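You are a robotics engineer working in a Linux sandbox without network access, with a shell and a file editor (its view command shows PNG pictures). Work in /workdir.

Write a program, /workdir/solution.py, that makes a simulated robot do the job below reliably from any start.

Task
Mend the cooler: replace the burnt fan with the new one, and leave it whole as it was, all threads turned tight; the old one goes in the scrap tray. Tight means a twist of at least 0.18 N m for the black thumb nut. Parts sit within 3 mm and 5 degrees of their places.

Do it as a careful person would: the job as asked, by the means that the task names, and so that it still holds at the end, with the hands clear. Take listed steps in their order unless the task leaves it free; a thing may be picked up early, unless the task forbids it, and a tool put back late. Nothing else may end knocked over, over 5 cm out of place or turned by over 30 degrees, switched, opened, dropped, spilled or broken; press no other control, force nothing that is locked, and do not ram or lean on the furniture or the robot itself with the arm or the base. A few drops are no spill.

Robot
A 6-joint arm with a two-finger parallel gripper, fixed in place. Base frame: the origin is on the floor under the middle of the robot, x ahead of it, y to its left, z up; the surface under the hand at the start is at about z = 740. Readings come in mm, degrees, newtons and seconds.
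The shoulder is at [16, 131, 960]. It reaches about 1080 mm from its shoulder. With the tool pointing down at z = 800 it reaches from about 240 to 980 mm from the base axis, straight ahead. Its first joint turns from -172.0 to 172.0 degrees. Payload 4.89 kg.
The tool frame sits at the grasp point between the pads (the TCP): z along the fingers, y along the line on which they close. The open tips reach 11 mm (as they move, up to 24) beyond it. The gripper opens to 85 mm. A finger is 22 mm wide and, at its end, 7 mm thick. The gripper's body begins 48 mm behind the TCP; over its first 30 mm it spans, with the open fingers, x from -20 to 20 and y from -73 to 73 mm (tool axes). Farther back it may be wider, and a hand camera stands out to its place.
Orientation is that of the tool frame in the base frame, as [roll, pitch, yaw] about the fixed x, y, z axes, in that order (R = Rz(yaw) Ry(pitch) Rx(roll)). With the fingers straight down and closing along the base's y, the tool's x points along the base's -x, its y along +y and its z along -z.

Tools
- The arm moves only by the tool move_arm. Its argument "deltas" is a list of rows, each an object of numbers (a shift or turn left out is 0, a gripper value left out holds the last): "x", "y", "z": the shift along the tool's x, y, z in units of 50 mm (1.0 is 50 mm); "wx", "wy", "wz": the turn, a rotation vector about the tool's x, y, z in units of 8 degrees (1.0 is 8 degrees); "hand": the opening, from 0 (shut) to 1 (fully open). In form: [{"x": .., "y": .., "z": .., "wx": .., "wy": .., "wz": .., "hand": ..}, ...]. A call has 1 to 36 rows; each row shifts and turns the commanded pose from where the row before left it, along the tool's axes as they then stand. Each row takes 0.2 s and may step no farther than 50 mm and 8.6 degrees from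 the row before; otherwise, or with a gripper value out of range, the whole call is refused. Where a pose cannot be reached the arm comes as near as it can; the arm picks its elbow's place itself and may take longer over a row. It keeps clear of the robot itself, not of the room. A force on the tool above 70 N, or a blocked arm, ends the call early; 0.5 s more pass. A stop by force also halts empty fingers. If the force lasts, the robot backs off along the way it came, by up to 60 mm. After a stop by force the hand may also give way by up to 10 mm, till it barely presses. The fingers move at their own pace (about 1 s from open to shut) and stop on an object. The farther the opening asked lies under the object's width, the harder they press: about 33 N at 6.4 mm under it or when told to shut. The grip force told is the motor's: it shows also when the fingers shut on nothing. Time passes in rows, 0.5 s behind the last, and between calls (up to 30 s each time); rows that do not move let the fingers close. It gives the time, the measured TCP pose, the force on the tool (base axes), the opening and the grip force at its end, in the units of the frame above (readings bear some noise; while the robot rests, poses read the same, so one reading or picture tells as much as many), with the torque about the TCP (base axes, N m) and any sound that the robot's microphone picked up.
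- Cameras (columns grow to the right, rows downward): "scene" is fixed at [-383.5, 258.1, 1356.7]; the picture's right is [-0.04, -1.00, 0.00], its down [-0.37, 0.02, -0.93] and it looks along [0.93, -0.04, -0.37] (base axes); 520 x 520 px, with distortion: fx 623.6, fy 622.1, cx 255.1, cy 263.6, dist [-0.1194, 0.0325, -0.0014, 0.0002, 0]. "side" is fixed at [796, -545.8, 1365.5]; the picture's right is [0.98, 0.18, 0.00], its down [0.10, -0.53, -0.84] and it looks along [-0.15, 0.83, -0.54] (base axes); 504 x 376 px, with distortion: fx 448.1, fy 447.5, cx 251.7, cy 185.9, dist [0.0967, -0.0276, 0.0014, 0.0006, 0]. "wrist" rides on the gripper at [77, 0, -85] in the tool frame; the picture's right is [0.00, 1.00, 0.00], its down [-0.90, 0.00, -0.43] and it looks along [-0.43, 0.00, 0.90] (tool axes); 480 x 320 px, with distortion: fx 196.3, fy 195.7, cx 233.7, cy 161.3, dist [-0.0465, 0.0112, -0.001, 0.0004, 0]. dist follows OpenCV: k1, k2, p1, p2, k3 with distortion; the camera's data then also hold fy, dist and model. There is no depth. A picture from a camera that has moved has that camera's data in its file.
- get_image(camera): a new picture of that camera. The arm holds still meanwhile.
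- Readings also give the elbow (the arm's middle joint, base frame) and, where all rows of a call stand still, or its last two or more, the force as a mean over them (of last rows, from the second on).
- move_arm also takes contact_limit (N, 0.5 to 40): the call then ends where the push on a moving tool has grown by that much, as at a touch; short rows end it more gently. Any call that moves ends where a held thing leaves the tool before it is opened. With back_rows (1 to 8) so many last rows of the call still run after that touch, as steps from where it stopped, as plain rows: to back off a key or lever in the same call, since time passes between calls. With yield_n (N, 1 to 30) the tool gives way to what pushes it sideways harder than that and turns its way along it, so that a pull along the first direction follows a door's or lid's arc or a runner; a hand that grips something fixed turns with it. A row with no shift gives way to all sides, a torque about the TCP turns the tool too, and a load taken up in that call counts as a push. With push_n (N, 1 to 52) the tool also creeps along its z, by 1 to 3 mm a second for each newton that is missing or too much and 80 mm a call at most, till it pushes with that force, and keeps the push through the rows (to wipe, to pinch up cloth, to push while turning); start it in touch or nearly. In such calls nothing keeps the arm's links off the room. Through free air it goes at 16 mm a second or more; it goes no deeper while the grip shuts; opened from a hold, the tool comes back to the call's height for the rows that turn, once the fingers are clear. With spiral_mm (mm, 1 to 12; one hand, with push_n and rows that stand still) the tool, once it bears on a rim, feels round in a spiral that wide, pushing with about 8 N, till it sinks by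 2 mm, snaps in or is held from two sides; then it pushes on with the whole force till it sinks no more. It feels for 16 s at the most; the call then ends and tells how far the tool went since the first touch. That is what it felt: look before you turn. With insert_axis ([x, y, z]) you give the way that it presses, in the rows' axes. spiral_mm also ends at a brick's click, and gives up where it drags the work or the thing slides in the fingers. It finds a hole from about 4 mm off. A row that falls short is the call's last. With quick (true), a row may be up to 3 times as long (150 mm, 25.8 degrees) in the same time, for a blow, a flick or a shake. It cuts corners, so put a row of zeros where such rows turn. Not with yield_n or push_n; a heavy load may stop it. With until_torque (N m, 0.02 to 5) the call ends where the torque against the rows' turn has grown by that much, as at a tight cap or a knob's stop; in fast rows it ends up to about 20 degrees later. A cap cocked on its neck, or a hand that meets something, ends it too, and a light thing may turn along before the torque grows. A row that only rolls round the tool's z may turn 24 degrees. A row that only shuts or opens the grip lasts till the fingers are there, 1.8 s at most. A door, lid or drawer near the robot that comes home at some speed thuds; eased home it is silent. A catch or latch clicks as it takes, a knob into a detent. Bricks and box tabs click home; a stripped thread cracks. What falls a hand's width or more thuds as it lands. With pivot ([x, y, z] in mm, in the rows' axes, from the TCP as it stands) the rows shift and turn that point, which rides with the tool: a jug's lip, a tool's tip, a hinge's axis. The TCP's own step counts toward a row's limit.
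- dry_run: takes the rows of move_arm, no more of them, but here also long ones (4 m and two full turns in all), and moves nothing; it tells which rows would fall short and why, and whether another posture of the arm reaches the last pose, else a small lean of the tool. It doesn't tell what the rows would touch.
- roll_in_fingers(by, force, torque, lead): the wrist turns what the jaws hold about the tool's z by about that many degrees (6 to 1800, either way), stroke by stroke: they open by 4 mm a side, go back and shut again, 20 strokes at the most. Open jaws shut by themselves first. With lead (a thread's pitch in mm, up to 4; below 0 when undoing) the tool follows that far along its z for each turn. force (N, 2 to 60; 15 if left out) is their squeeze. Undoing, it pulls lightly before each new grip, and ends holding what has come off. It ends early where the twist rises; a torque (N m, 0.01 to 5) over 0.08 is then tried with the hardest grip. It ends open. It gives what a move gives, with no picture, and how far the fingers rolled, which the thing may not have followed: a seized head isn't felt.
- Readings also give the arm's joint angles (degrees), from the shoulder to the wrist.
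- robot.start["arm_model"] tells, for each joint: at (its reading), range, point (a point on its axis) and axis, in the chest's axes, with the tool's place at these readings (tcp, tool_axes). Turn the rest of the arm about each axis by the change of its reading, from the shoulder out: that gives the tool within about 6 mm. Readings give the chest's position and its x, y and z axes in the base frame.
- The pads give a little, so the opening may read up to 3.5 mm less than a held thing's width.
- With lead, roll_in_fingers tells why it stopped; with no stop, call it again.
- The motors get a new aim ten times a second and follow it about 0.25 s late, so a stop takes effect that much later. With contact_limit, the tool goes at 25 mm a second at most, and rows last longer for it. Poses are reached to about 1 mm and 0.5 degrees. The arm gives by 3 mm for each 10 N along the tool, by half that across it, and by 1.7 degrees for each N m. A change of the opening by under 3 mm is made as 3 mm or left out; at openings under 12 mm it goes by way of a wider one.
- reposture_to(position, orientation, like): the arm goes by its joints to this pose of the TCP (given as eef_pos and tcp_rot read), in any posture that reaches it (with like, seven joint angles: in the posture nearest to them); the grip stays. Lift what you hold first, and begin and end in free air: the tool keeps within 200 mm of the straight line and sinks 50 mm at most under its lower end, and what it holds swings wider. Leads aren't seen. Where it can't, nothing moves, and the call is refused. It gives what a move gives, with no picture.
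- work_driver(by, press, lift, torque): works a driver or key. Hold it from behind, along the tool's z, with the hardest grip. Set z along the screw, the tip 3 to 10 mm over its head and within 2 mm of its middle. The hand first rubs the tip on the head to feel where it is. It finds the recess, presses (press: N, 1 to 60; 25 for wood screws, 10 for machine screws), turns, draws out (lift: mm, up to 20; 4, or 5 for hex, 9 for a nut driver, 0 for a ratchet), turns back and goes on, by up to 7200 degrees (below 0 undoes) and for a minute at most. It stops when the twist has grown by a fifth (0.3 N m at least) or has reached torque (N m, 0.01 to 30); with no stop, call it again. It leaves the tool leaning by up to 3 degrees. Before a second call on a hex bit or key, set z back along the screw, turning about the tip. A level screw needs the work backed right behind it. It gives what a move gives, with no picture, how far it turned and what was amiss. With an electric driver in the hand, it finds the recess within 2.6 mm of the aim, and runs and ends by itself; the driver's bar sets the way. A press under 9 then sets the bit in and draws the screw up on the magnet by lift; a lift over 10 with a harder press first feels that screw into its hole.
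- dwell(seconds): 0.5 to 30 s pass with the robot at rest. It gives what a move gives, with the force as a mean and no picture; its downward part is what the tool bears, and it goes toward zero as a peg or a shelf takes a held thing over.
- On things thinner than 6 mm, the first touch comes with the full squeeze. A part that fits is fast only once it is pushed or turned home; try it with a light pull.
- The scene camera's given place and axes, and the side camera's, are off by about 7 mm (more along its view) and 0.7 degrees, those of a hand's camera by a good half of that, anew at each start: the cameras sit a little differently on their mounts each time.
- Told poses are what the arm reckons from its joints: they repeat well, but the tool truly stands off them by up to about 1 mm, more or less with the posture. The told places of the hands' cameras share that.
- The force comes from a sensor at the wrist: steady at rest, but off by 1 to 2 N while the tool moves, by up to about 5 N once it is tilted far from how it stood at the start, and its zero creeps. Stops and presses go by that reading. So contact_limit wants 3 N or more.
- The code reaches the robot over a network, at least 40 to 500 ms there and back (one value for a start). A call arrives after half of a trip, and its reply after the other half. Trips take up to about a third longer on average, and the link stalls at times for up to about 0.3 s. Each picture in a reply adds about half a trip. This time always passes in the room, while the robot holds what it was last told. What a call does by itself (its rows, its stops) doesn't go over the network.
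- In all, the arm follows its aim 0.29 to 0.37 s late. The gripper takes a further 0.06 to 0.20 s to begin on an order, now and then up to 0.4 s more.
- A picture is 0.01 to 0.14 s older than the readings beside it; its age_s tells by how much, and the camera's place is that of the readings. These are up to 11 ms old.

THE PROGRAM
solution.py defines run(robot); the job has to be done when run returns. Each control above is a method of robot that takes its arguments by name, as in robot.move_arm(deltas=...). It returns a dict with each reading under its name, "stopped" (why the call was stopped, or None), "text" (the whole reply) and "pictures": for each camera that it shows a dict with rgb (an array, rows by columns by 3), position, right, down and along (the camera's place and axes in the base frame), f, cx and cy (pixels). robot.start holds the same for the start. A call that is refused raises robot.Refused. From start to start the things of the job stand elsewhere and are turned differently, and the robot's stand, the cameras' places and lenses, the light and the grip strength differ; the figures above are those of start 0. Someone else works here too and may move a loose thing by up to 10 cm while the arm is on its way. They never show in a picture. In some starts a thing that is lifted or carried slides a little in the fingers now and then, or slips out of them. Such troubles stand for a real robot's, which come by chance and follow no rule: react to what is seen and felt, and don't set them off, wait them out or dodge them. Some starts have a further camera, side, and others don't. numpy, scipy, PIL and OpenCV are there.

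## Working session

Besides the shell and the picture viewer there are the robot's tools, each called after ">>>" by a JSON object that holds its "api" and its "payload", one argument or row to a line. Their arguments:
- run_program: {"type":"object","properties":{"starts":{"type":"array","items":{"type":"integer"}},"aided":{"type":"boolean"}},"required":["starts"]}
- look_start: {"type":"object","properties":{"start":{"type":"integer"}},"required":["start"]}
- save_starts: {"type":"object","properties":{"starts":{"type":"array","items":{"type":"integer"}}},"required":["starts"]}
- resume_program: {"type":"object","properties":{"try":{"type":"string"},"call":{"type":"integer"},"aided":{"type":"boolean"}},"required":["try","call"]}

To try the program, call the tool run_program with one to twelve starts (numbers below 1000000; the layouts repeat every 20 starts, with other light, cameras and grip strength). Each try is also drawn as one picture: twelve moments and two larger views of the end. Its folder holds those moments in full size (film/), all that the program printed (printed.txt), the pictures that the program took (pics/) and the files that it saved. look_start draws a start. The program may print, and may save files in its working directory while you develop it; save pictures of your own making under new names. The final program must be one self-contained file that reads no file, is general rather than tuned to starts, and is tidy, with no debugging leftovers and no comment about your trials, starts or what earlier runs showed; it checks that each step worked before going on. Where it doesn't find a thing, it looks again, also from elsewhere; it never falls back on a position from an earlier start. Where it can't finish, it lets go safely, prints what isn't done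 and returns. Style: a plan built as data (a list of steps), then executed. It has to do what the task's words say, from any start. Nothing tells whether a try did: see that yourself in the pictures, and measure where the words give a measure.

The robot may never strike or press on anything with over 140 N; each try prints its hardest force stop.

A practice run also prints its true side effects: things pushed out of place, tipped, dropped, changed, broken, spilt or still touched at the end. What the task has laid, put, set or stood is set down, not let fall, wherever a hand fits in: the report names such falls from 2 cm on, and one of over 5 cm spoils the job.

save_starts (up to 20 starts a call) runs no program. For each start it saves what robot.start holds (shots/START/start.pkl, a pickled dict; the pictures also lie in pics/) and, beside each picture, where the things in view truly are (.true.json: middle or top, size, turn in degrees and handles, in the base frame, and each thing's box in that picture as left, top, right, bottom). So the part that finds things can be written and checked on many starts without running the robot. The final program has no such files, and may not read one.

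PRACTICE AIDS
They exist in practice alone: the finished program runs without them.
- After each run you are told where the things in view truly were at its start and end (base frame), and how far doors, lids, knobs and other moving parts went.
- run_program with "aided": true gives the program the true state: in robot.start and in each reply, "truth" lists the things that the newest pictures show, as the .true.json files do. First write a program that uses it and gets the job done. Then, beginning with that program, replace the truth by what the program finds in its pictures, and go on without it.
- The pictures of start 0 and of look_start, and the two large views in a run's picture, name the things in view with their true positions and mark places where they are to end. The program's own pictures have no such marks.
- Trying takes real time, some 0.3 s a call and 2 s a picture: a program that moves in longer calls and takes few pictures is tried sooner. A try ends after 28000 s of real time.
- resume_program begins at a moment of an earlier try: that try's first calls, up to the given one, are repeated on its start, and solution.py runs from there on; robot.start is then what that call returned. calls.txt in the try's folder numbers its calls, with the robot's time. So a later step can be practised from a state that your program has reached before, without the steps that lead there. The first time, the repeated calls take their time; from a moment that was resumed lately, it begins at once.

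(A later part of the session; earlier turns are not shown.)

```bash
cd /workdir; awk '/STEP screw on the left nut/{p=1} /STEP check that the burnt/{p=0} p' runs/020_start67/log.txt | grep "STEP\|wz.: [0-9]\|thread_holds" | sed 's/ *move//; s/\[\(1\|-1\)[0-9.]*, [-0-9.]*, \([-0-9.]*\)\] F/yaw \2 F/' | cut -c1-190
```

```text
[ 331  520.9] STEP screw on the left nut, loosely cpu 27 rss 201
[ 350  544.6] 1 {'z': 0.3, 'wx': 0.1, 'wy': -0.2, 'wz': 0.2} {} -> [781.1, -217.4, 881.9] yaw -43.1 F[0.1, 0.0, -0.1] T[0.04, -0.01, 0.04] w24.0 j-164.0  
[ 354  551.6] 14 {'z': 0.9, 'wz': 330.0} {} -> [780.5, -217.6, 875.6] yaw -13.0 F[-0.6, 0.4, 4.9] T[0.04, -0.02, 0.05] w24.0 j165.9  
[ 354  551.6]  > thread_holds
[ 356  554.4]  < thread_holds True cpu 0.0 
[ 360  561.4] 1 {'x': -0.4, 'wx': -0.2, 'wz': 0.1} {} -> [780.8, -217.0, 877.1] yaw -40.8 F[-0.5, -0.3, -0.3] T[0.07, -0.1, 0.0] w38.1 j-166.3  
[ 363  567.5] 14 {'z': 0.9, 'wz': 332.0} {'until_torque': 0.15} -> [780.5, -217.2, 876.1] yaw -13.0 F[-4.1, -2.1, 2.3] T[0.05, -0.09, 0.04] w25.6 j166.0  
[ 368  578.6] 14 {'z': 0.9, 'wz': 332.0} {'until_torque': 0.15} -> [780.8, -217.2, 874.3] yaw -13.1 F[-2.9, -2.3, 0.9] T[-0.03, 0.0, 0.04] w25.3 j166.1  
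[ 376  593.1] 14 {'z': 0.9, 'wz': 332.0} {'until_torque': 0.15} -> [780.4, -217.3, 873.8] yaw -13.0 F[-0.6, 0.1, 0.2] T[0.03, -0.12, 0.02] w24.3 j165.9  
[ 381  604.0] 14 {'z': 0.9, 'wz': 332.0} {'until_torque': 0.15} -> [780.7, -217.5, 872.9] yaw -13.0 F[0.0, 0.4, 2.4] T[-0.05, -0.02, 0.02] w25.9 j165.9  
[ 384  609.9] 1 {'x': -0.1, 'y': -0.1, 'z': -0.6, 'wy': 0.1, 'wz': 0.1} {} -> [781.0, -217.6, 872.4] yaw -40.8 F[0.0, -0.1, 0.3] T[0.05, -0.02, 0.0] w37.6 j-166.3  
[ 385  610.8] 1 {'x': -0.1, 'y': -0.1, 'z': -0.5, 'wy': 0.1, 'wz': 0.1} {} -> [781.0, -217.4, 873.6] yaw -40.8 F[-0.2, -0.3, 0.0] T[0.06, -0.05, 0.01] w37.6 j-166.3  
[ 388  616.9] 14 {'z': 0.9, 'wz': 332.0} {'until_torque': 0.15} -> [781.0, -217.5, 873.0] yaw -13.0 F[-0.3, -0.3, 2.9] T[0.1, -0.06, 0.02] w25.3 j166.1  
[ 390  620.5] STEP screw on the right nut cpu 29 rss 201
[ 391  623.1] 8 {'x': -28.5, 'y': 267.9, 'z': 100.9, 'wz': 17.5} {'hand': np.float64(39.6)} -> [658.6, -458.8, 811.6] yaw -30.7 F[-0.2, 0.0, -0.1] T[0.05, -0.05, 0.01] w38.1 j163.0  
[ 410  653.0] 1 {'x': 0.7, 'y': 0.2, 'z': -0.4, 'wz': 0.1} {} -> [780.1, -380.7, 881.8] yaw -53.2 F[0.0, -0.2, 0.2] T[0.05, -0.01, 0.03] w24.0 j-164.1  
[ 411  653.9] 1 {'x': 0.1, 'y': 0.2, 'z': -0.4, 'wz': 0.1} {} -> [780.1, -380.7, 881.9] yaw -53.2 F[0.0, -0.2, 0.2] T[0.06, 0.0, 0.03] w24.0 j-164.1  
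[ 412  654.8] 1 {'x': 0.1, 'y': 0.2, 'z': -0.4, 'wz': 0.1} {} -> [779.3, -381.4, 883.1] yaw -53.2 F[-0.4, -0.1, -0.3] T[0.03, -0.06, 0.03] w24.0 j-164.2  
[ 416  661.9] 14 {'z': 0.9, 'wz': 330.2} {} -> [780.1, -381.2, 876.5] yaw -23.5 F[0.1, 0.8, 3.4] T[0.05, 0.0, 0.02] w24.0 j166.2  
[ 416  661.9]  > thread_holds
[ 418  664.7]  < thread_holds True cpu 0.0 
[ 427  679.2] 14 {'z': 0.9, 'wz': 332.0} {'until_torque': 0.15} -> [779.9, -381.0, 876.2] yaw -23.2 F[0.6, 0.3, -0.2] T[0.28, 0.02, 0.02] w25.6 j165.9  
[ 432  690.1] 14 {'z': 0.9, 'wz': 332.0} {'until_torque': 0.15} -> [780.1, -381.1, 875.0] yaw -23.3 F[0.1, 0.5, 3.0] T[0.15, -0.02, 0.04] w25.6 j166.0  
[ 437  701.5] 14 {'z': 0.9, 'wz': 332.0} {'until_torque': 0.15} -> [780.4, -381.3, 873.3] yaw -23.2 F[0.8, -0.2, 0.0] T[0.21, 0.09, 0.03] w24.0 j165.9  
[ 440  707.2] 1 {'x': 0.2, 'y': -0.3, 'z': -0.6, 'wy': -0.1, 'wz': 0.1} {} -> [780.5, -380.8, 874.3] yaw -51.2 F[0.2, 0.1, -0.4] T[0.01, -0.02, 0.01] w38.1 j-166.0  
[ 441  708.1] 1 {'x': 0.1, 'y': 0.3, 'wy': -0.2, 'wz': 0.1} {} -> [779.7, -381.5, 874.1] yaw -51.2 F[0.0, 0.1, -0.4] T[0.02, -0.03, 0.0] w38.1 j-166.1  
[ 444  714.2] 14 {'z': 0.9, 'wz': 332.0} {'until_torque': 0.15} -> [780.0, -381.2, 873.4] yaw -23.6 F[0.6, 0.7, 2.6] T[-0.01, -0.02, 0.02] w25.9 j166.2  
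[ 449  725.1] 14 {'z': 0.9, 'wz': 332.0} {'until_torque': 0.15} -> [780.4, -381.2, 871.8] yaw -23.7 F[0.2, 0.2, 2.0] T[0.01, -0.06, 0.03] w25.3 j166.4  
[ 452  730.8] 1 {'x': -0.2, 'y': -0.1, 'z': -0.7, 'wx': 0.1, 'wy': 0.1, 'wz': 0.1} {} -> [780.3, -381.8, 871.1] yaw -51.4 F[0.1, 0.2, -0.6] T[0.0, -0.01, 0.03] w38.1 j-166.0  
[ 457  738.2] 14 {'z': 0.9, 'wz': 332.0} {'until_torque': 0.15} -> [780.5, -381.2, 871.7] yaw 44.0 F[-0.1, 1.1, 0.0] T[-0.19, -0.24, -0.13] w24.0 j98.7 STOP stopped in row 12: the torque gre
[ 459  741.9] STEP screw down the left nut cpu 31 rss 201
[ 465  752.3] 1 {'x': 0.6, 'y': -0.4, 'z': -0.4, 'wx': 0.1, 'wy': 0.1, 'wz': 0.2} {} -> [780.8, -217.6, 871.9] yaw -40.5 F[-0.2, 0.0, 0.1] T[0.02, -0.06, 0.02] w38.1 j-166.5  
[ 466  753.2] 1 {'y': -0.2, 'z': -0.3, 'wx': 0.1, 'wy': 0.1, 'wz': 0.2} {} -> [780.5, -217.5, 872.8] yaw -41.1 F[-0.1, 0.0, 0.2] T[0.06, -0.05, -0.01] w38.1 j-165.9  
[ 470  758.2] 14 {'z': 0.9, 'wz': 332.0} {'until_torque': 0.15} -> [780.4, -217.7, 872.8] yaw -105.6 F[-0.5, -0.2, 0.9] T[0.08, -0.12, -0.14] w24.0 j-101.5 STOP stopped in row 4: the torque 
[ 472  761.8] STEP tighten the right nut cpu 31 rss 201
[ 474  764.4] 4 {'x': 154.0, 'y': -54.6, 'z': 1.2, 'wx': -0.3, 'wy': 0.1, 'wz': 10.2} {} -> [781.3, -381.3, 910.9] yaw -115.2 F[0.0, 0.0, 0.0] T[0.04, -0.03, -0.01] w37.1 j-102.2  
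[ 478  770.6] 1 {'x': -0.4, 'y': 0.6, 'z': -0.2, 'wy': 0.1, 'wz': 0.3} {} -> [780.8, -381.9, 871.2] yaw -50.8 F[0.0, 0.1, 0.4] T[0.03, -0.02, 0.0] w37.1 j-166.6  
[ 479  771.5] 1 {'x': -0.4, 'y': 0.1, 'z': -0.2, 'wy': 0.1, 'wz': 0.3} {} -> [780.4, -381.1, 871.2] yaw -51.3 F[-0.1, -0.2, 0.1] T[0.08, -0.05, 0.01] w37.1 j-166.1  
[ 482  776.0] 3 {'wz': 4.0} {} -> [780.5, -381.0, 871.3] yaw -54.9 F[-0.43, 0.18, 0.34] T[-0.06, 0.18, 0.26] w24.8 j-162.4  
[ 483  777.3] 3 {'wz': 4.0} {} -> [780.5, -381.0, 871.2] yaw -58.9 F[-0.33, -0.2, 0.54] T[0.01, 0.17, 0.28] w24.8 j-158.4  
[ 484  778.6] 3 {'wz': 4.0} {} -> [780.6, -381.0, 871.2] yaw -62.7 F[-0.29, -0.36, 0.17] T[0.06, -0.1, 0.32] w24.8 j-154.7  
[ 485  779.9] 3 {'wz': 4.0} {} -> [780.6, -381.0, 871.2] yaw -66.8 F[-0.16, 0.04, 0.36] T[-0.09, -0.19, 0.34] w24.8 j-150.5  
[ 486  781.2] 3 {'wz': 4.0} {} -> [780.7, -380.9, 871.2] yaw -70.6 F[-0.17, -0.28, 0.23] T[0.17, 0.04, 0.32] w24.8 j-146.7  
[ 487  783.4] 3 {'wz': 4.0} {} -> [780.7, -381.0, 871.2] yaw -74.9 F[-0.61, -0.4, 0.05] T[0.07, -0.38, 0.22] w24.8 j-142.5  
[ 488  784.7] 3 {'wz': 4.0} {} -> [780.7, -380.9, 871.1] yaw -78.8 F[-0.72, -0.02, -1.39] T[-0.01, -0.19, 0.38] w24.8 j-138.5  
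[ 490  789.2] STEP tighten the left nut cpu 31 rss 201
[ 498  800.8] 3 {'wz': 4.0} {} -> [781.0, -217.7, 871.3] yaw -44.5 F[-3.08, -2.55, 0.16] T[0.04, -0.03, 0.17] w25.6 j-162.4  
[ 499  802.0] 3 {'wz': 4.0} {} -> [780.8, -217.5, 870.9] yaw -48.8 F[-1.52, -3.81, 0.15] T[0.06, -0.1, 0.09] w25.6 j-158.1  
[ 500  803.4] 3 {'wz': 4.0} {} -> [780.7, -217.5, 870.7] yaw -52.9 F[-1.56, -3.54, 0.02] T[0.04, -0.07, 0.04] w25.3 j-154.1  
[ 501  805.3] 3 {'wz': 4.0} {} -> [780.7, -217.7, 870.6] yaw -57.2 F[-1.23, -3.56, 0.29] T[-0.02, -0.06, -0.04] w24.3 j-149.8  
[ 502  806.6] 3 {'wz': 4.0} {} -> [780.6, -217.5, 870.6] yaw -60.6 F[-3.13, -2.39, 0.11] T[-0.16, 0.14, 0.11] w24.0 j-146.4  
[ 503  807.9] 3 {'wz': 4.0} {} -> [780.7, -217.6, 870.6] yaw -64.5 F[-3.86, -2.28, 0.36] T[0.09, -0.05, 0.22] w24.0 j-142.5  
[ 504  809.2] 3 {'wz': 4.0} {} -> [780.6, -217.6, 870.5] yaw -68.8 F[-3.87, -1.91, 0.16] T[-0.13, -0.11, 0.2] w24.0 j-138.2  
[ 505  810.5] 3 {'wz': 4.0} {} -> [780.6, -217.6, 870.5] yaw -72.7 F[-3.23, -2.09, 0.17] T[0.07, -0.09, 0.21] w24.0 j-134.3  
[ 506  811.8] 3 {'wz': 4.0} {} -> [780.6, -217.7, 870.5] yaw -76.6 F[-3.79, -2.36, 0.08] T[0.03, -0.02, 0.23] w24.0 j-130.4  
[ 507  813.1] 3 {'wz': 4.0} {} -> [780.6, -217.7, 870.5] yaw -80.5 F[-4.03, -2.16, -0.09] T[0.04, -0.03, 0.22] w24.0 j-126.5  
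[ 508  814.4] 3 {'wz': 4.0} {} -> [780.6, -217.7, 870.5] yaw -84.4 F[-3.73, -2.47, 0.12] T[0.15, 0.03, 0.22] w24.0 j-122.6  
[ 509  815.8] 3 {'wz': 4.0} {} -> [780.5, -217.7, 870.5] yaw -88.5 F[-3.7, -2.26, 0.04] T[0.03, -0.27, 0.22] w24.0 j-118.5  
[ 510  817.1] 3 {'wz': 4.0} {} -> [780.5, -217.7, 870.5] yaw -92.3 F[-4.02, -2.13, 0.21] T[0.15, -0.08, 0.19] w24.0 j-114.6  
[ 511  818.4] 3 {'wz': 4.0} {} -> [780.5, -217.7, 870.5] yaw -96.5 F[-3.89, -2.1, -0.01] T[-0.03, -0.22, 0.27] w24.0 j-110.5  
[ 512  819.9] 3 {'wz': 4.0} {} -> [780.4, -217.7, 870.5] yaw -100.5 F[-3.06, -2.31, -0.26] T[0.02, 0.06, 0.21] w24.0 j-106.5  
[ 513  821.2] 3 {'wz': 4.0} {} -> [780.4, -217.6, 870.5] yaw -104.4 F[-3.68, -2.32, -0.19] T[0.2, 0.29, 0.26] w24.0 j-102.5  
[ 514  822.5] 3 {'wz': 4.0} {} -> [780.4, -217.6, 870.5] yaw -108.4 F[-3.72, -2.03, 0.09] T[-0.18, -0.38, 0.3] w24.0 j-98.6  
[ 515  823.8] 3 {'wz': 4.0} {} -> [780.3, -217.6, 870.5] yaw -112.3 F[-3.4, -2.09, 0.15] T[-0.22, -0.3, 0.31] w24.0 j-94.7  
[ 516  825.1] 3 {'wz': 4.0} {} -> [780.3, -217.6, 870.5] yaw -116.4 F[-3.61, -2.35, 0.08] T[-0.02, -0.24, 0.28] w24.0 j-90.6  
[ 517  826.4] 3 {'wz': 4.0} {} -> [780.3, -217.6, 870.5] yaw -120.2 F[-3.75, -2.09, -0.13] T[-0.16, -0.25, 0.33] w24.0 j-86.8  
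[ 518  827.7] 3 {'wz': 4.0} {} -> [780.3, -217.5, 870.5] yaw -124.2 F[-3.72, -2.39, 0.04] T[-0.27, -0.09, 0.38] w24.3 j-82.8  
[ 520  832.2] STEP check that the right nut is still tight cpu 31 rss 201
[ 522  834.7] 4 {'x': 127.8, 'y': -102.5, 'wz': 10.3} {} -> [780.1, -380.9, 911.7] yaw -135.3 F[-0.3, 0.1, -0.2] T[0.02, -0.05, 0.02] w38.1 j-82.1  
[ 528  844.2] 3 {'wz': 4.0} {} -> [780.5, -381.0, 871.0] yaw -55.0 F[-0.81, -0.33, 0.16] T[0.11, -0.09, 0.18] w25.6 j-162.3  
[ 529  845.5] 3 {'wz': 4.0} {} -> [780.4, -380.9, 870.4] yaw -59.2 F[-0.36, 0.23, 0.15] T[0.14, -0.11, 0.03] w25.6 j-158.1  
[ 530  848.3] 3 {'wz': 4.0} {} -> [780.4, -380.9, 870.1] yaw -63.4 F[-0.44, -0.24, 0.01] T[0.33, -0.25, -0.14] w25.3 j-153.9  
[ 531  849.6] 3 {'wz': 4.0} {} -> [780.4, -380.9, 870.0] yaw -67.4 F[-0.44, -0.06, -2.09] T[0.11, 0.02, -0.1] w24.8 j-149.9  
[ 532  850.9] 3 {'wz': 4.0} {} -> [780.5, -380.9, 870.0] yaw -71.2 F[-0.64, 0.03, -2.02] T[0.12, -0.23, 0.17] w24.0 j-146.2  
[ 533  852.2] 3 {'wz': 4.0} {} -> [780.5, -381.0, 870.1] yaw -74.4 F[-1.05, -0.36, -1.94] T[0.15, 0.17, 0.5] w24.0 j-143.0  
```

```bash
cd /workdir && ls && wc -l src/*.py && cat build.sh && cat dev/turns.py
```

```text
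build.sh
dev
pics
runs
shots
solution.py
src
start0
v
  158 src/a_geo.py
  279 src/b_models.py
  330 src/c_vision.py
  122 src/d_arm.py
  183 src/e_scene.py
  335 src/f_hand.py
  397 src/g_job.py
 1804 total
#!/bin/bash
# usage: build.sh [dev [extra files]]
cd /workdir
cat src/[a-z]_*.py > solution.py
if [ "$1" = dev ]; then shift; cat dev/wrap.py "$@" >> solution.py; fi
python3 -c "import ast;ast.parse(open('/workdir/solution.py').read())" && wc -l solution.py
import re,sys
for d in sys.argv[1:]:
    step='';tot={};j=None;w=85;snug={}
    for l in open(d+'/log.txt'):
        m=re.search(r'STEP (.*?) cpu',l)
        if m: step=m.group(1)
        m=re.search(r' w([\d.]+) j(-?[\d.]+)',l)
        if not m: continue
        w2,j2=float(m.group(1)),float(m.group(2))
        side='left' if 'left' in step else 'right' if 'right' in step else None
        if side and 'take off' not in step and w<28 and w2<28 and "'wz'" in l and "'x'" not in l and 'hand' not in l:
            tot[side]=tot.get(side,0)+j2-j
            if 'torque grew' in l: snug.setdefault(side,round(tot[side]/360,2))
        w,j=w2,j2
    print(d,snug,{k:round(v/360,2) for k,v in tot.items()})
```

```bash
cd /workdir && cat src/g_job.py
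```

```text
# ---------------------------------------------------------------------------- the steps of the job

SURVEY_HEIGHT = 1100.0          # clear of everything on the bench
SURVEY_POINTS = ((680, 0), (600, 300), (600, -300), (430, 0), (400, 480), (400, -480))
TIGHT = 0.18                    # N m
TWIST_AIM = 2 * TIGHT           # leaves room for the sensor's noise
STROKE = 2 * Arm.ROLL_LIMIT
FREE_RISE = 6.0                 # how far above its seat a nut leaves the thread


class Mender(Hand):
    """Every step checks its own result, and may be begun again after a setback."""

    def __init__(self, robot):
        super().__init__(robot)
        self.things = self.scene.things
        self.views = []

    def look_over(self, cooler, distances):
        """A picture from high up, at the first of the distances behind the cooler that the arm reaches."""
        over = at_level(cooler, SURVEY_HEIGHT - 40)
        self.move(next(filter(self.arm.reaches, (over @ pointing_down((0, y, 0), -90) for y in distances)), self.arm.aim), 45)
        return self.look()

    def find_cooler(self):
        arm, scene = self.arm, self.scene
        whole = assembly(scene.mounted())
        self.move(at_level(arm.aim, max(arm.aim[2, 3], SURVEY_HEIGHT)), opening=Arm.FULL_OPENING)
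        for point in SURVEY_POINTS:
            self.move(pointing_down((*point, SURVEY_HEIGHT), 180), 45)
            first = self.look()
            fit = scene.search(scene.cooler, [first], whole)
            if merit(fit) < 0.25:
                continue
            pose = fit.pose if fit.pose[:2, 1] @ fit.pose[:2, 3] > 0 else turned(fit.pose, 180 * UP)
            second = self.look_over(pose, range(50, -300, -25))
            fit = track(whole, pose, [second], freedom((6, 6, 4), (0, 0, 1.5)), scene.rng)
            if scene.cooler.bears_out(fit):
                scene.put_cooler(fit.pose)
                self.views = [first, second]
                for view in self.views:
                    scene.chart(view)
                return
            self.move(at_level(arm.aim, SURVEY_HEIGHT))
        raise GiveUp("the cooler is nowhere to be seen")

    def find_leaflet(self):
        """The leaflet only has to be kept clear of; the job goes on if there is none."""
        leaflet, over = self.things["leaflet"], self.arm.aim
        for turn in (50, -50, None):
            fit = self.scene.search(leaflet, self.views)
            if leaflet.bears_out(fit):
                leaflet.pose = fit.pose
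                return
            if turn:
                self.move(turned(over, turn * UP))
                self.views.append(self.look())

    def chart_front(self):
        self.views.append(self.look_over(self.scene.cooler.pose, range(-225, 0, 25)))

    def feel_bench(self):
        spot = next(filter(self.arm.reaches, (pose @ pointing_down((0, 0, tip_reach(26)), -90)
                                              for pose in self.scene.free_spots(self.things["frame"]))), None)
        if spot is None:
            raise GiveUp("there is no free room on the bench")
        self.travel(shifted(spot, 30 * UP), 26)
        height = self.lower(spot, force=4, beyond=15)
        self.rise(20)
        if abs(height) > 12:
            raise Setback("the bench was not felt")
        self.scene.bench += height
        self.scene.put_cooler(self.scene.cooler.pose)

    def calibrate_camera(self):
        scene = self.scene
        centre = carry(scene.cooler.pose, STUD_TOP * UP)
        yaws = [heading(scene.cooler.pose) + turn for turn in (0, 90, 180, 270)]
        yaws.sort(key=lambda yaw: self.arm.roll(pointing_down(centre, yaw)))
        views = [view for view in (self.look_at(centre, 75, yaw) for yaw in yaws) if view]
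        fit = calibrate(assembly(scene.mounted()), scene.cooler.pose, self.views[1:2] + views, scene.rng)
        if fit.support < 0.7:
            raise Setback("the pictures of the cooler don't agree")
        scene.put_cooler(fit.pose)
        leaflet = self.things["leaflet"]
        if leaflet.pose is not None:
            leaflet.pose = track(leaflet.shape, at_level(leaflet.pose, scene.bench), self.views + views,
                                 freedom((20, 5, 0), (0, 0, 1), leaflet.pose), scene.rng, scene.obstacles(leaflet)).pose

    def locate(self, name):
        """Finds a thing in the pictures taken so far, or else goes looking."""
        thing = self.things[name]
        fit = max((self.scene.search(thing, [view]) for view in self.views), key=merit)
        if thing.bears_out(fit) and fit.seen > 0.6:
            self.scene.note(thing, fit.pose)
        else:
            thing.lose(self.scene.cooler.pose if fit.pose is None or merit(fit) < 0.25 else fit.pose)
            self.find(thing, tumbled=False)

    def sighted(self, name):
        """The thing of that name, which is first looked for if it has been lost."""
        thing = self.things[name]
        if thing.pose is None and self.held is not thing:
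            self.find(thing)
        return thing

    def lay_aside(self, name):
        thing, scene = self.sighted(name), self.scene
        if (self.held is thing or thing.mounted or scene.resting(thing, thing.pose) is None
                or scene.clearance(thing.shape.boxes, [thing.pose], [thing])[0] < 20):
            self.take(thing)
            self.park()

    def pick_out_burnt_fan(self):
        scene, burnt_shape = self.scene, fan_shape(True)
        view = self.look_at(carry(scene.cooler.pose, STUD_TOP * UP), 60) or self.look()
        fans = [thing for thing in scene.mounted() if thing.kind is FAN]
        scores = [colour_fill(burnt_shape, fan.pose, [view], scene.obstacles(fan))[0]
                  - colour_fill(fan.shape, fan.pose, [view], scene.obstacles(fan))[0] for fan in fans]
        if np.diff(sorted(scores))[-1] < 0.15:
            self.move(turned(self.arm.aim, 40 * np.sign(self.arm.roll(self.arm.aim)) * UP))
            raise Setback("no fan stands out as burnt")
        burnt = self.things.pop(fans[np.argmax(scores)].name)
        burnt.name, burnt.shape, burnt.aside = "burnt fan", burnt_shape, (170, -290)
        self.things[burnt.name] = burnt
        self.things["new fan"].home = burnt.home

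    def scrap(self, name):
        scene, tray, thing = self.scene, self.sighted("tray"), self.sighted(name)
        if self.held is thing or not scene.in_tray(thing.pose) or (thing.fallen and self.choose_grasp(thing, thing.berth)):
            self.take(thing)
            for _ in range(2):
                option = self.choose_setting(scene.tray_spots(), leans=(0, 8, 16, 24))
                self.travel(shifted(self.setting(*option), HOVER * UP))
                self.confirm(tray)
            self.set_down(option)
        self.look_at(tray.pose[:3, 3], 130)
        self.confirm(tray)
        self.confirm(thing)
        if not scene.in_tray(thing.pose):
            raise Setback(f"the {name} is not in the tray")

    def offer(self, home, offset):
        """Holds the thing just over the mouth of its place, shifted by offset; gives the tool pose at the mouth."""
        thing, arm = self.held, self.arm
        mouth = at_level(home, self.scene.bench + thing.kind.entry + thing.shape.half()[2]) @ frame((*offset, 0))
        over = max(0, STUD_TOP - thing.kind.entry) + 18
        for stage in (over, 11):
            tool = shifted(mouth, stage * UP) @ inverse(self.in_hand)
            if distance(tool, arm.aim) > 60 or angle_between(tool, arm.aim) > 15:
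                self.travel(tool)
            elif not self.move(tool, 5, contact_limit=6):
                raise Setback(f"the {thing.name} met something over its place")
            if stage == over and not (self.check_hold() and self.holds_squarely()):
                self.park()
                raise Setback(f"the {thing.name} has slid in the fingers")
        tool = mouth @ inverse(self.in_hand)
        if self.move(shifted(tool, 2.5 * UP), 2.5, contact_limit=5):
            arm.settle(shifted(tool, 2.5 * UP))
        return tool

    def offsets(self):
        """Where to try a part: at its place, then all round it."""
        return [(0, 0)] + [radius * point for radius in (1.2, 2.4) for point in circle(1, sides=6)]

    def install(self, name):
        """Sets a plate over the studs, or a fan into its seat."""
        thing, scene = self.sighted(name), self.scene
        if self.held is thing or not scene.at_home(thing, thing.pose):
            self.take_squarely(thing)
            self.insert(self.choose_home())
            self.let_go()
        else:
            self.look_at(thing.pose[:3, 3], 90)
        fit = track(thing.shape, scene.home(thing), [self.look()], flat(1, 1), scene.rng, scene.obstacles(thing))
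        if not (thing.bears_out(fit) and scene.at_home(thing, fit.pose)):
            thing.lose(scene.home(thing))
            raise Setback(f"the {name} doesn't sit in its place")
        thing.pose, thing.mounted = scene.home(thing), True

    def choose_home(self):
        """A plate goes back the way round that it was, if it can; a fan, with the least turn of the wrist."""
        arm, boxes, rated = self.arm, hand_boxes(self.held.width() + 14), []
        for home in self.held.variants(self.scene.home(self.held)):
            tool = home @ inverse(self.in_hand)
            if arm.reaches(tool) and self.scene.clearance(boxes, [shifted(tool, 4 * UP)])[0] > 1:
                rated.append((abs(arm.roll(tool) - arm.roll(arm.aim)) * (self.held.kind is FAN), len(rated), home))
        if not rated:
            self.park()
            raise Setback("the part can't be put in as it is held")
        return min(rated)[-1]

    def insert(self, home):
        thing = self.held
        for offset in self.offsets():
            mouth = self.offer(home, offset)
            seated = at_level(mouth, (home @ inverse(self.in_hand))[2, 3])
            if thing.kind is PLATE:
                pitch = grip_pitch(self.in_hand)
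                if self.lower(mouth, force=4, beyond=5) > -4 or not self.check_hold() or abs(grip_pitch(self.in_hand) - pitch) > 1.2:
                    self.rise(10)
                    continue
            if self.lower(seated, force=8, beyond=3) < 1.8:
                return
            self.rise(8)
        self.park()
        raise Setback(f"the {thing.name} won't go into its place")

    def rise_of(self, nut):
        return nut.pose[2, 3] - self.scene.home(nut)[2, 3]

    def nut_grip(self, centre, nut, roll):
        """The tool pose on a nut whose centre stands there, with the wrist at that roll."""
        return self.arm.posed(centre[:3, 3] + nut.grip_height() * UP, -UP, roll)

    def regrip(self, nut, roll):
        """Takes hold of a nut on its stud."""
        arm, grip = self.arm, self.nut_grip(nut.pose, nut, roll)
        arm.set_opening(nut.width() + 12)
        if distance(arm.aim, grip) > 10:
            self.travel(shifted(self.nut_grip(nut.pose, nut, arm.roll(arm.aim)), 40 * UP))
            arm.spin(roll - arm.roll(arm.aim))
            if self.lower(grip, force=6, beyond=0) > 6:
                raise Setback(f"the fingers met something on their way to the {nut.name}")
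        else:
            arm.spin(roll - arm.roll(arm.aim))
        if distance(arm.pose, grip) > 1:
            arm.settle(grip)
        arm.tare()
        self.shut_on(nut)

    def turn(self, nut, angle, **limits):
        """Turns the gripped nut along its thread and notes how high it then stands; tells whether it turned freely."""
        arm, before = self.arm, self.arm.roll(self.arm.aim)
        freely = arm.spin(angle, THREAD_PITCH * (angle < 0 or self.rise_of(nut) > 0.5), **limits)
        rise = self.rise_of(nut) - (arm.roll(arm.aim) - before) / 360 * THREAD_PITCH
        nut.pose = shifted(self.scene.home(nut), np.clip(rise, 0, FREE_RISE) * UP)
        return freely

    def thread_holds(self):
        """Pulls lightly on the gripped nut."""
        arm, grip = self.arm, self.arm.aim
        height = arm.pose[2, 3]
        arm.follow([at_level(grip, max(grip[2, 3], height) + up) for up in (1.5, 3, 4.5, 4.5, 4.5, 4.5)])
        holds = arm.pose[2, 3] - height < 2 or arm.pull - arm.idle_pull > 4
        if holds:
            arm.follow([at_level(grip, height)])
        return holds

    def unscrew(self, name):
        nut = self.sighted(name)
        for _ in range(14 if nut.mounted else 0):
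            self.regrip(nut, Arm.ROLL_LIMIT)
            self.turn(nut, -STROKE)
            if self.rise_of(nut) > FREE_RISE - 2 and not self.thread_holds():
                self.hold(nut, frame(nut.grip_height() * UP, (180, 0, 0)))
                break
        if nut.mounted:
            raise Setback(f"the {name} won't come off")
        self.lay_aside(name)

    def start_thread(self, nut):
        """Sets the nut on its stud and turns it till the thread has caught."""
        arm, seat = self.arm, self.scene.home(nut)
        self.take_squarely(nut)
        home = at_level(self.nut_grip(seat, nut, 2 - Arm.ROLL_LIMIT) @ frame(turn=(180, 0, 0)), seat[2, 3])
        for offset in self.offsets():
            mouth = self.offer(home, offset)
            arm.tare()
            if self.lower(mouth, force=4, beyond=6) < (THREAD_TOP - STUD_TOP) / 2:
                self.move(shifted(arm.aim, -1.2 * UP))
                arm.spin(Arm.ROLL_LIMIT - arm.roll(arm.aim), THREAD_PITCH)
                if self.thread_holds():
                    self.held, nut.pose, nut.mounted = None, shifted(seat, (FREE_RISE - THREAD_PITCH / 2) * UP), True
                    return
            self.rise(8)
        self.park()
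        raise Setback(f"the {nut.name} won't go onto its thread")

    def screw_on(self, name, slack=0.0):
        """Runs a nut down until it is snug, or less than slack above its seat."""
        nut = self.sighted(name)
        if not nut.mounted:
            self.start_thread(nut)
        for _ in range(12):
            self.regrip(nut, -Arm.ROLL_LIMIT)
            snug = not self.turn(nut, STROKE, until_torque=0.15) and self.rise_of(nut) < 2.5
            if snug:
                nut.pose = self.scene.home(nut)
            if snug or self.rise_of(nut) < slack:
                self.leave_nut(nut)
                return
        self.unscrew(name)
        raise Setback(f"the {name} doesn't come down on the grille")

    def leave_nut(self, nut):
        self.arm.set_opening(nut.width() + 12)
        self.rise(40)

    def tighten(self, name):
        """Turns a nut on, a little at a time, until it stands against the twist aimed at."""
        nut, arm = self.things[name], self.arm
        if not nut.mounted:
            self.screw_on(name)
        for _ in range(4):
            self.regrip(nut, -Arm.ROLL_LIMIT)
            while arm.roll(arm.aim) < Arm.ROLL_LIMIT - 4:
                arm.follow([arm.aim @ frame(turn=4 * UP)] * 3)
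                if arm.twist - arm.idle_twist > TWIST_AIM:
                    self.leave_nut(nut)
                    return
        raise Setback(f"the {name} doesn't get tight")

    def inspect(self):
        scene = self.scene
        view = self.look_at(carry(scene.cooler.pose, STUD_TOP * UP), 110, heading(scene.cooler.pose) - 90) or self.look()
        if refine(assembly(scene.mounted()), scene.cooler.pose, [view], flat(1, 0.5)).support < 0.6:
            raise Setback("the cooler doesn't look as it did")

    def withdraw(self):
        self.arm.set_opening(max(self.arm.opening, 40))
        self.rise(100)

    def recover(self):
        """Gets the hand clear after a setback."""
        self.rise(40)

    def abandon(self):
        """Sets down what is held, and gets the hand clear."""
        for attempt in (self.park, self.set_down_here):
            if self.held:
                with contextlib.suppress(Setback, GiveUp):
                    attempt()
        self.withdraw()

    def set_down_here(self):
        self.lower(at_level(self.arm.aim, self.scene.bench))
        self.let_go()


# ---------------------------------------------------------------------------- the plan

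Step = namedtuple("Step", "words action arguments", defaults=((),))

PLAN = [
    Step("find the cooler", Mender.find_cooler),
    Step("find the leaflet", Mender.find_leaflet),
    Step("look for room before the cooler", Mender.chart_front),
    Step("feel for the bench", Mender.feel_bench),
    Step("calibrate the hand camera", Mender.calibrate_camera),
    Step("find the scrap tray", Mender.locate, ("tray",)),
    Step("find the new fan", Mender.locate, ("new fan",)),
    Step("take off the left nut", Mender.unscrew, ("left nut",)),
    Step("take off the right nut", Mender.unscrew, ("right nut",)),
    Step("lift off the grille", Mender.lay_aside, ("grille",)),
    Step("lift off the filter cassette", Mender.lay_aside, ("cassette",)),
    Step("lift off the fan frame", Mender.lay_aside, ("frame",)),
    Step("pick out the burnt fan", Mender.pick_out_burnt_fan),
    Step("put the burnt fan in the scrap tray", Mender.scrap, ("burnt fan",)),
    Step("seat the new fan", Mender.install, ("new fan",)),
    Step("put back the fan frame", Mender.install, ("frame",)),
    Step("put back the filter cassette", Mender.install, ("cassette",)),
    Step("put back the grille", Mender.install, ("grille",)),
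    Step("screw on the left nut, loosely", Mender.screw_on, ("left nut", 1.2)),
    Step("screw on the right nut", Mender.screw_on, ("right nut",)),
    Step("screw down the left nut", Mender.screw_on, ("left nut",)),
    Step("tighten the right nut", Mender.tighten, ("right nut",)),
    Step("tighten the left nut", Mender.tighten, ("left nut",)),
    Step("check that the right nut is still tight", Mender.tighten, ("right nut",)),
    Step("check that the burnt fan still lies in the tray", Mender.scrap, ("burnt fan",)),
    Step("look the cooler over", Mender.inspect),
    Step("take the hand away", Mender.withdraw),
]
ATTEMPTS = 12


def carry_out(mender, step):
    for attempt in range(ATTEMPTS):
        try:
            if attempt:
                mender.recover()
            return step.action(mender, *step.arguments)
        except Setback as setback:
            print(f"{step.words}: {setback}")
    raise GiveUp(f"{ATTEMPTS} attempts failed")


def run(robot):
    mender = Mender(robot)
    for index, step in enumerate(PLAN):
        try:
            carry_out(mender, step)
        except (GiveUp, robot.Refused) as trouble:
            mender.abandon()
            print(f"Stopped: {trouble}. Not done: {'; '.join(rest.words for rest in PLAN[index:])}.")
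            return
    print("The cooler is mended.")
```

```bash
cd /workdir && cat src/d_arm.py && python3 dev/turns.py runs/014_* runs/013_* runs/020_* runs/016_*
```

```text
# ---------------------------------------------------------------------------- the arm

class Arm:
    """Takes the tool through poses in the base frame, within the reach and the wrist's range."""
    SPAN = 806.0                                # upper arm and forearm, a little short of straight
    SIDE, FORWARD, HAND = 133.3, 99.7, 242.0    # the three links of the wrist
    NEAREST = 290.0                             # from the base axis
    ROLL_LIMIT = 166.0
    FULL_OPENING = 85.0

    def __init__(self, robot):
        self.robot = robot
        self.shoulder = np.add(robot.start["chest position"], robot.start["arm_model"]["point"][0])
        self._read(robot.start)
        self.aim = self.pose
        self.mount = Mount(robot.start["pictures"]["wrist"], self.pose)
        self.idle_pull = self.idle_twist = 0.0

    def _read(self, reply):
        self.pose = frame(reply["eef_pos"], Rotation.from_euler("xyz", reply["tcp_rot"], degrees=True).as_rotvec(degrees=True))
        self.opening = reply["gripper_width"]
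        self.pull = -reply.get("mean force", reply["contact_force"])[2]
        self.twist = reply["wrist_torque"][2]
        self.let_slip = "left the tool" in (reply["stopped"] or "")

    def _wrist(self, position, axis):
        """How far upper arm and forearm have to span, and the tool's x at zero roll."""
        wrist = position - self.HAND * axis - self.shoulder
        swing = np.arctan2(wrist[1], wrist[0]) - np.arcsin(min(1, self.SIDE / np.hypot(*wrist[:2])))
        side = np.array([-np.sin(swing), np.cos(swing), 0])
        inward = unit(np.cross(side, axis))
        return np.linalg.norm(wrist - self.SIDE * side + self.FORWARD * inward), inward

    def roll(self, pose):
        """The angle of the last joint at that pose."""
        inward = self._wrist(pose[:3, 3], pose[:3, 2])[1]
        return float(np.degrees(np.arctan2(-inward @ pose[:3, 1], inward @ pose[:3, 0])))

    def posed(self, position, axis, roll):
        inward, pose = self._wrist(position, axis)[1], frame(position)
        pose[:3, :3] = np.c_[inward, np.cross(axis, inward), axis]
        return pose @ frame(turn=roll * UP)

    def spans(self, pose):
        return self._wrist(pose[:3, 3], pose[:3, 2])[0] < self.SPAN and np.hypot(*pose[:2, 3]) > self.NEAREST

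    def reaches(self, pose):
        return self.spans(pose) and abs(self.roll(pose)) < self.ROLL_LIMIT + 1

    def path(self, start, end, step=45.0):
        """Poses along the straight line, one to a row; the wrist goes the way round that it can."""
        ends = np.array([np.r_[pose[:3, 3], pose[:3, 2], self.roll(pose)] for pose in (start, end)])
        count = max(1, int(np.ceil(distance(start, end) / step)))
        while True:
            poses = [self.posed(row[:3], unit(row[3:6]), row[6]) for row in np.linspace(*ends, count + 1)]
            widest = max(map(angle_between, poses, poses[1:]))
            if widest < 8.2:
                return poses[1:]
            count = int(np.ceil(count * widest / 8))

    def follow(self, poses, opening=None, **limits):
        """Goes through the poses; tells whether it got to the last without a stop."""
        for first in range(0, len(poses), 36):
            rows = []
            for pose in poses[first:first + 36]:
                step = inverse(self.aim) @ pose
                values = np.r_[step[:3, 3] / 50, turn_between(frame(), step) / 8].round(5)
                rows.append(dict(zip(("x", "y", "z", "wx", "wy", "wz"), values.tolist())))
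                if opening is not None:
                    rows[-1]["hand"] = opening / self.FULL_OPENING
                self.aim = pose
            if not self._send(rows, **limits):
                return False
        return True

    def _send(self, rows, **limits):
        reply = self.robot.move_arm(deltas=rows, **limits)
        self._read(reply)
        if reply["stopped"] or distance(self.aim, self.pose) > 6 or angle_between(self.aim, self.pose) > 2:
            self.aim = self.pose
        return not reply["stopped"]

    def move(self, pose, step=45.0, **limits):
        return self.follow(self.path(self.aim, pose, step), **limits)

    def settle(self, pose):
        """Takes out what the measured pose still lacks, by halves, since every move errs a little."""
        if distance(self.aim, pose) + angle_between(self.aim, pose) > 0.05:
            self.move(pose)
        for _ in range(3):
            if distance(self.pose, pose) < 0.55 and angle_between(self.pose, pose) < 0.4:
                return
            self.aim = nudged(pose, np.r_[(self.pose - pose)[:3, 3], turn_between(pose, self.pose)] / 2)
            self.move(pose)

    def spin(self, angle, lead=0.0, step=24.0, **limits):
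        """Rolls about the tool's z, which screws in for a positive angle, and follows the lead."""
        angles = np.linspace(0, angle, int(np.ceil(abs(angle) / (step - 0.1))) + 1)[1:, None]
        return self.follow(list(self.aim @ frame(angles * lead / 360 * UP, angles * UP)), **limits)

    def wipe(self, shift, force=7.0):
        """Moves level by the shift while it presses on what lies under the finger tips."""
        self.follow([self.aim] * 4 + self.path(self.aim, shifted(self.aim, shift), 5), push_n=force)
        self.aim = self.pose

    def rest(self):
        """Stands still for steady readings."""
        self._read(self.robot.dwell(seconds=0.5))

    def tare(self):
        """Notes what the wrist's sensor reads in free air."""
        self.rest()
        self.idle_pull, self.idle_twist = self.pull, self.twist

    def set_opening(self, opening):
        self._send([{"hand": min(opening / self.FULL_OPENING, 1)}])

    def look(self):
        self.rest()
        if distance(self.aim, self.pose) > 2.2:
            self.aim = self.pose
        return View(self.robot.get_image(camera="wrist")["pictures"]["wrist"], self.mount, self.pose, self.opening)
runs/014_start22 {'left': 6.58, 'right': 5.71} {'left': 6.35, 'right': 6.1}
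runs/014_start24 {'left': 6.44, 'right': 5.92} {'left': 6.25, 'right': 6.16}
runs/014_start25 {'left': 6.53, 'right': 5.86} {'left': 6.37, 'right': 6.03}
runs/014_start27 {'left': 6.52, 'right': 5.95} {'left': 6.33, 'right': 6.05}
runs/014_start28 {} {}
runs/014_start29 {'left': 6.51, 'right': 5.96} {'left': 6.34, 'right': 6.05}
runs/014_start31 {'left': 6.66} {'left': 6.38}
runs/014_start32 {'left': 6.38, 'right': 6.04} {'left': 6.3, 'right': 6.21}
runs/014_start33 {'left': 6.28, 'right': 6.08} {'left': 6.26, 'right': 6.24}
runs/014_start35 {'left': 6.52, 'right': 5.39} {'left': 6.35, 'right': 6.03}
runs/014_start36 {'left': 6.31, 'right': 6.11} {'left': 6.17, 'right': 6.3}
runs/014_start38 {'left': 6.42, 'right': 5.94} {'left': 6.21, 'right': 6.13}
runs/013_start0 {'left': 6.53, 'right': 5.87} {'left': 6.38, 'right': 6.04}
runs/013_start1 {'left': 6.42, 'right': 5.92} {'left': 6.18, 'right': 6.12}
runs/013_start10 {'left': 6.4, 'right': 5.96} {'left': 6.25, 'right': 6.19}
runs/013_start14 {'left': 6.52, 'right': 5.89} {'left': 6.44, 'right': 6.03}
runs/013_start19 {'left': 6.58, 'right': 5.45} {'left': 6.31, 'right': 6.04}
runs/013_start2 {} {}
runs/013_start3 {'left': 6.63, 'right': 3.12} {'left': 6.39, 'right': 6.14}
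runs/013_start6 {'left': 6.35, 'right': 6.05} {'left': 6.29, 'right': 6.27}
runs/020_start60 {'right': 6.2, 'left': 5.78} {'left': 5.93, 'right': 6.34}
runs/020_start61 {'right': 6.23, 'left': 5.68} {'left': 5.91, 'right': 6.51}
runs/020_start62 {'right': 6.22, 'left': 5.69} {'left': 5.91, 'right': 6.39}
runs/020_start63 {'right': 6.24, 'left': 5.72} {'left': 5.87, 'right': 6.47}
runs/020_start64 {'right': 6.23, 'left': 5.71} {'left': 5.95, 'right': 6.4}
runs/020_start65 {'right': 6.26, 'left': 5.78} {'left': 5.95, 'right': 6.4}
runs/020_start66 {'right': 6.27, 'left': 5.64} {'left': 5.84, 'right': 6.43}
runs/020_start67 {'right': 6.26, 'left': 5.71} {'left': 5.94, 'right': 6.4}
runs/020_start68 {'right': 6.26, 'left': 5.67} {'left': 5.86, 'right': 6.56}
runs/020_start69 {'right': 6.25, 'left': 5.7} {'left': 5.9, 'right': 6.45}
runs/020_start70 {'right': 6.23, 'left': 5.72} {'left': 5.96, 'right': 6.38}
runs/020_start71 {'right': 6.27, 'left': 5.65} {'left': 6.03, 'right': 6.38}
runs/016_start40 {} {}
runs/016_start41 {'right': 6.23, 'left': 5.73} {'left': 6.0, 'right': 6.41}
runs/016_start43 {'right': 6.3, 'left': 5.67} {'left': 5.91, 'right': 6.41}
runs/016_start44 {'right': 6.22, 'left': 5.67} {'left': 5.93, 'right': 6.39}
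runs/016_start46 {'right': 6.3, 'left': 5.73} {'left': 6.04, 'right': 6.5}
runs/016_start47 {'right': 6.25, 'left': 5.66} {'left': 5.89, 'right': 6.39}
runs/016_start48 {} {}
runs/016_start54 {} {'left': 5.53}
```

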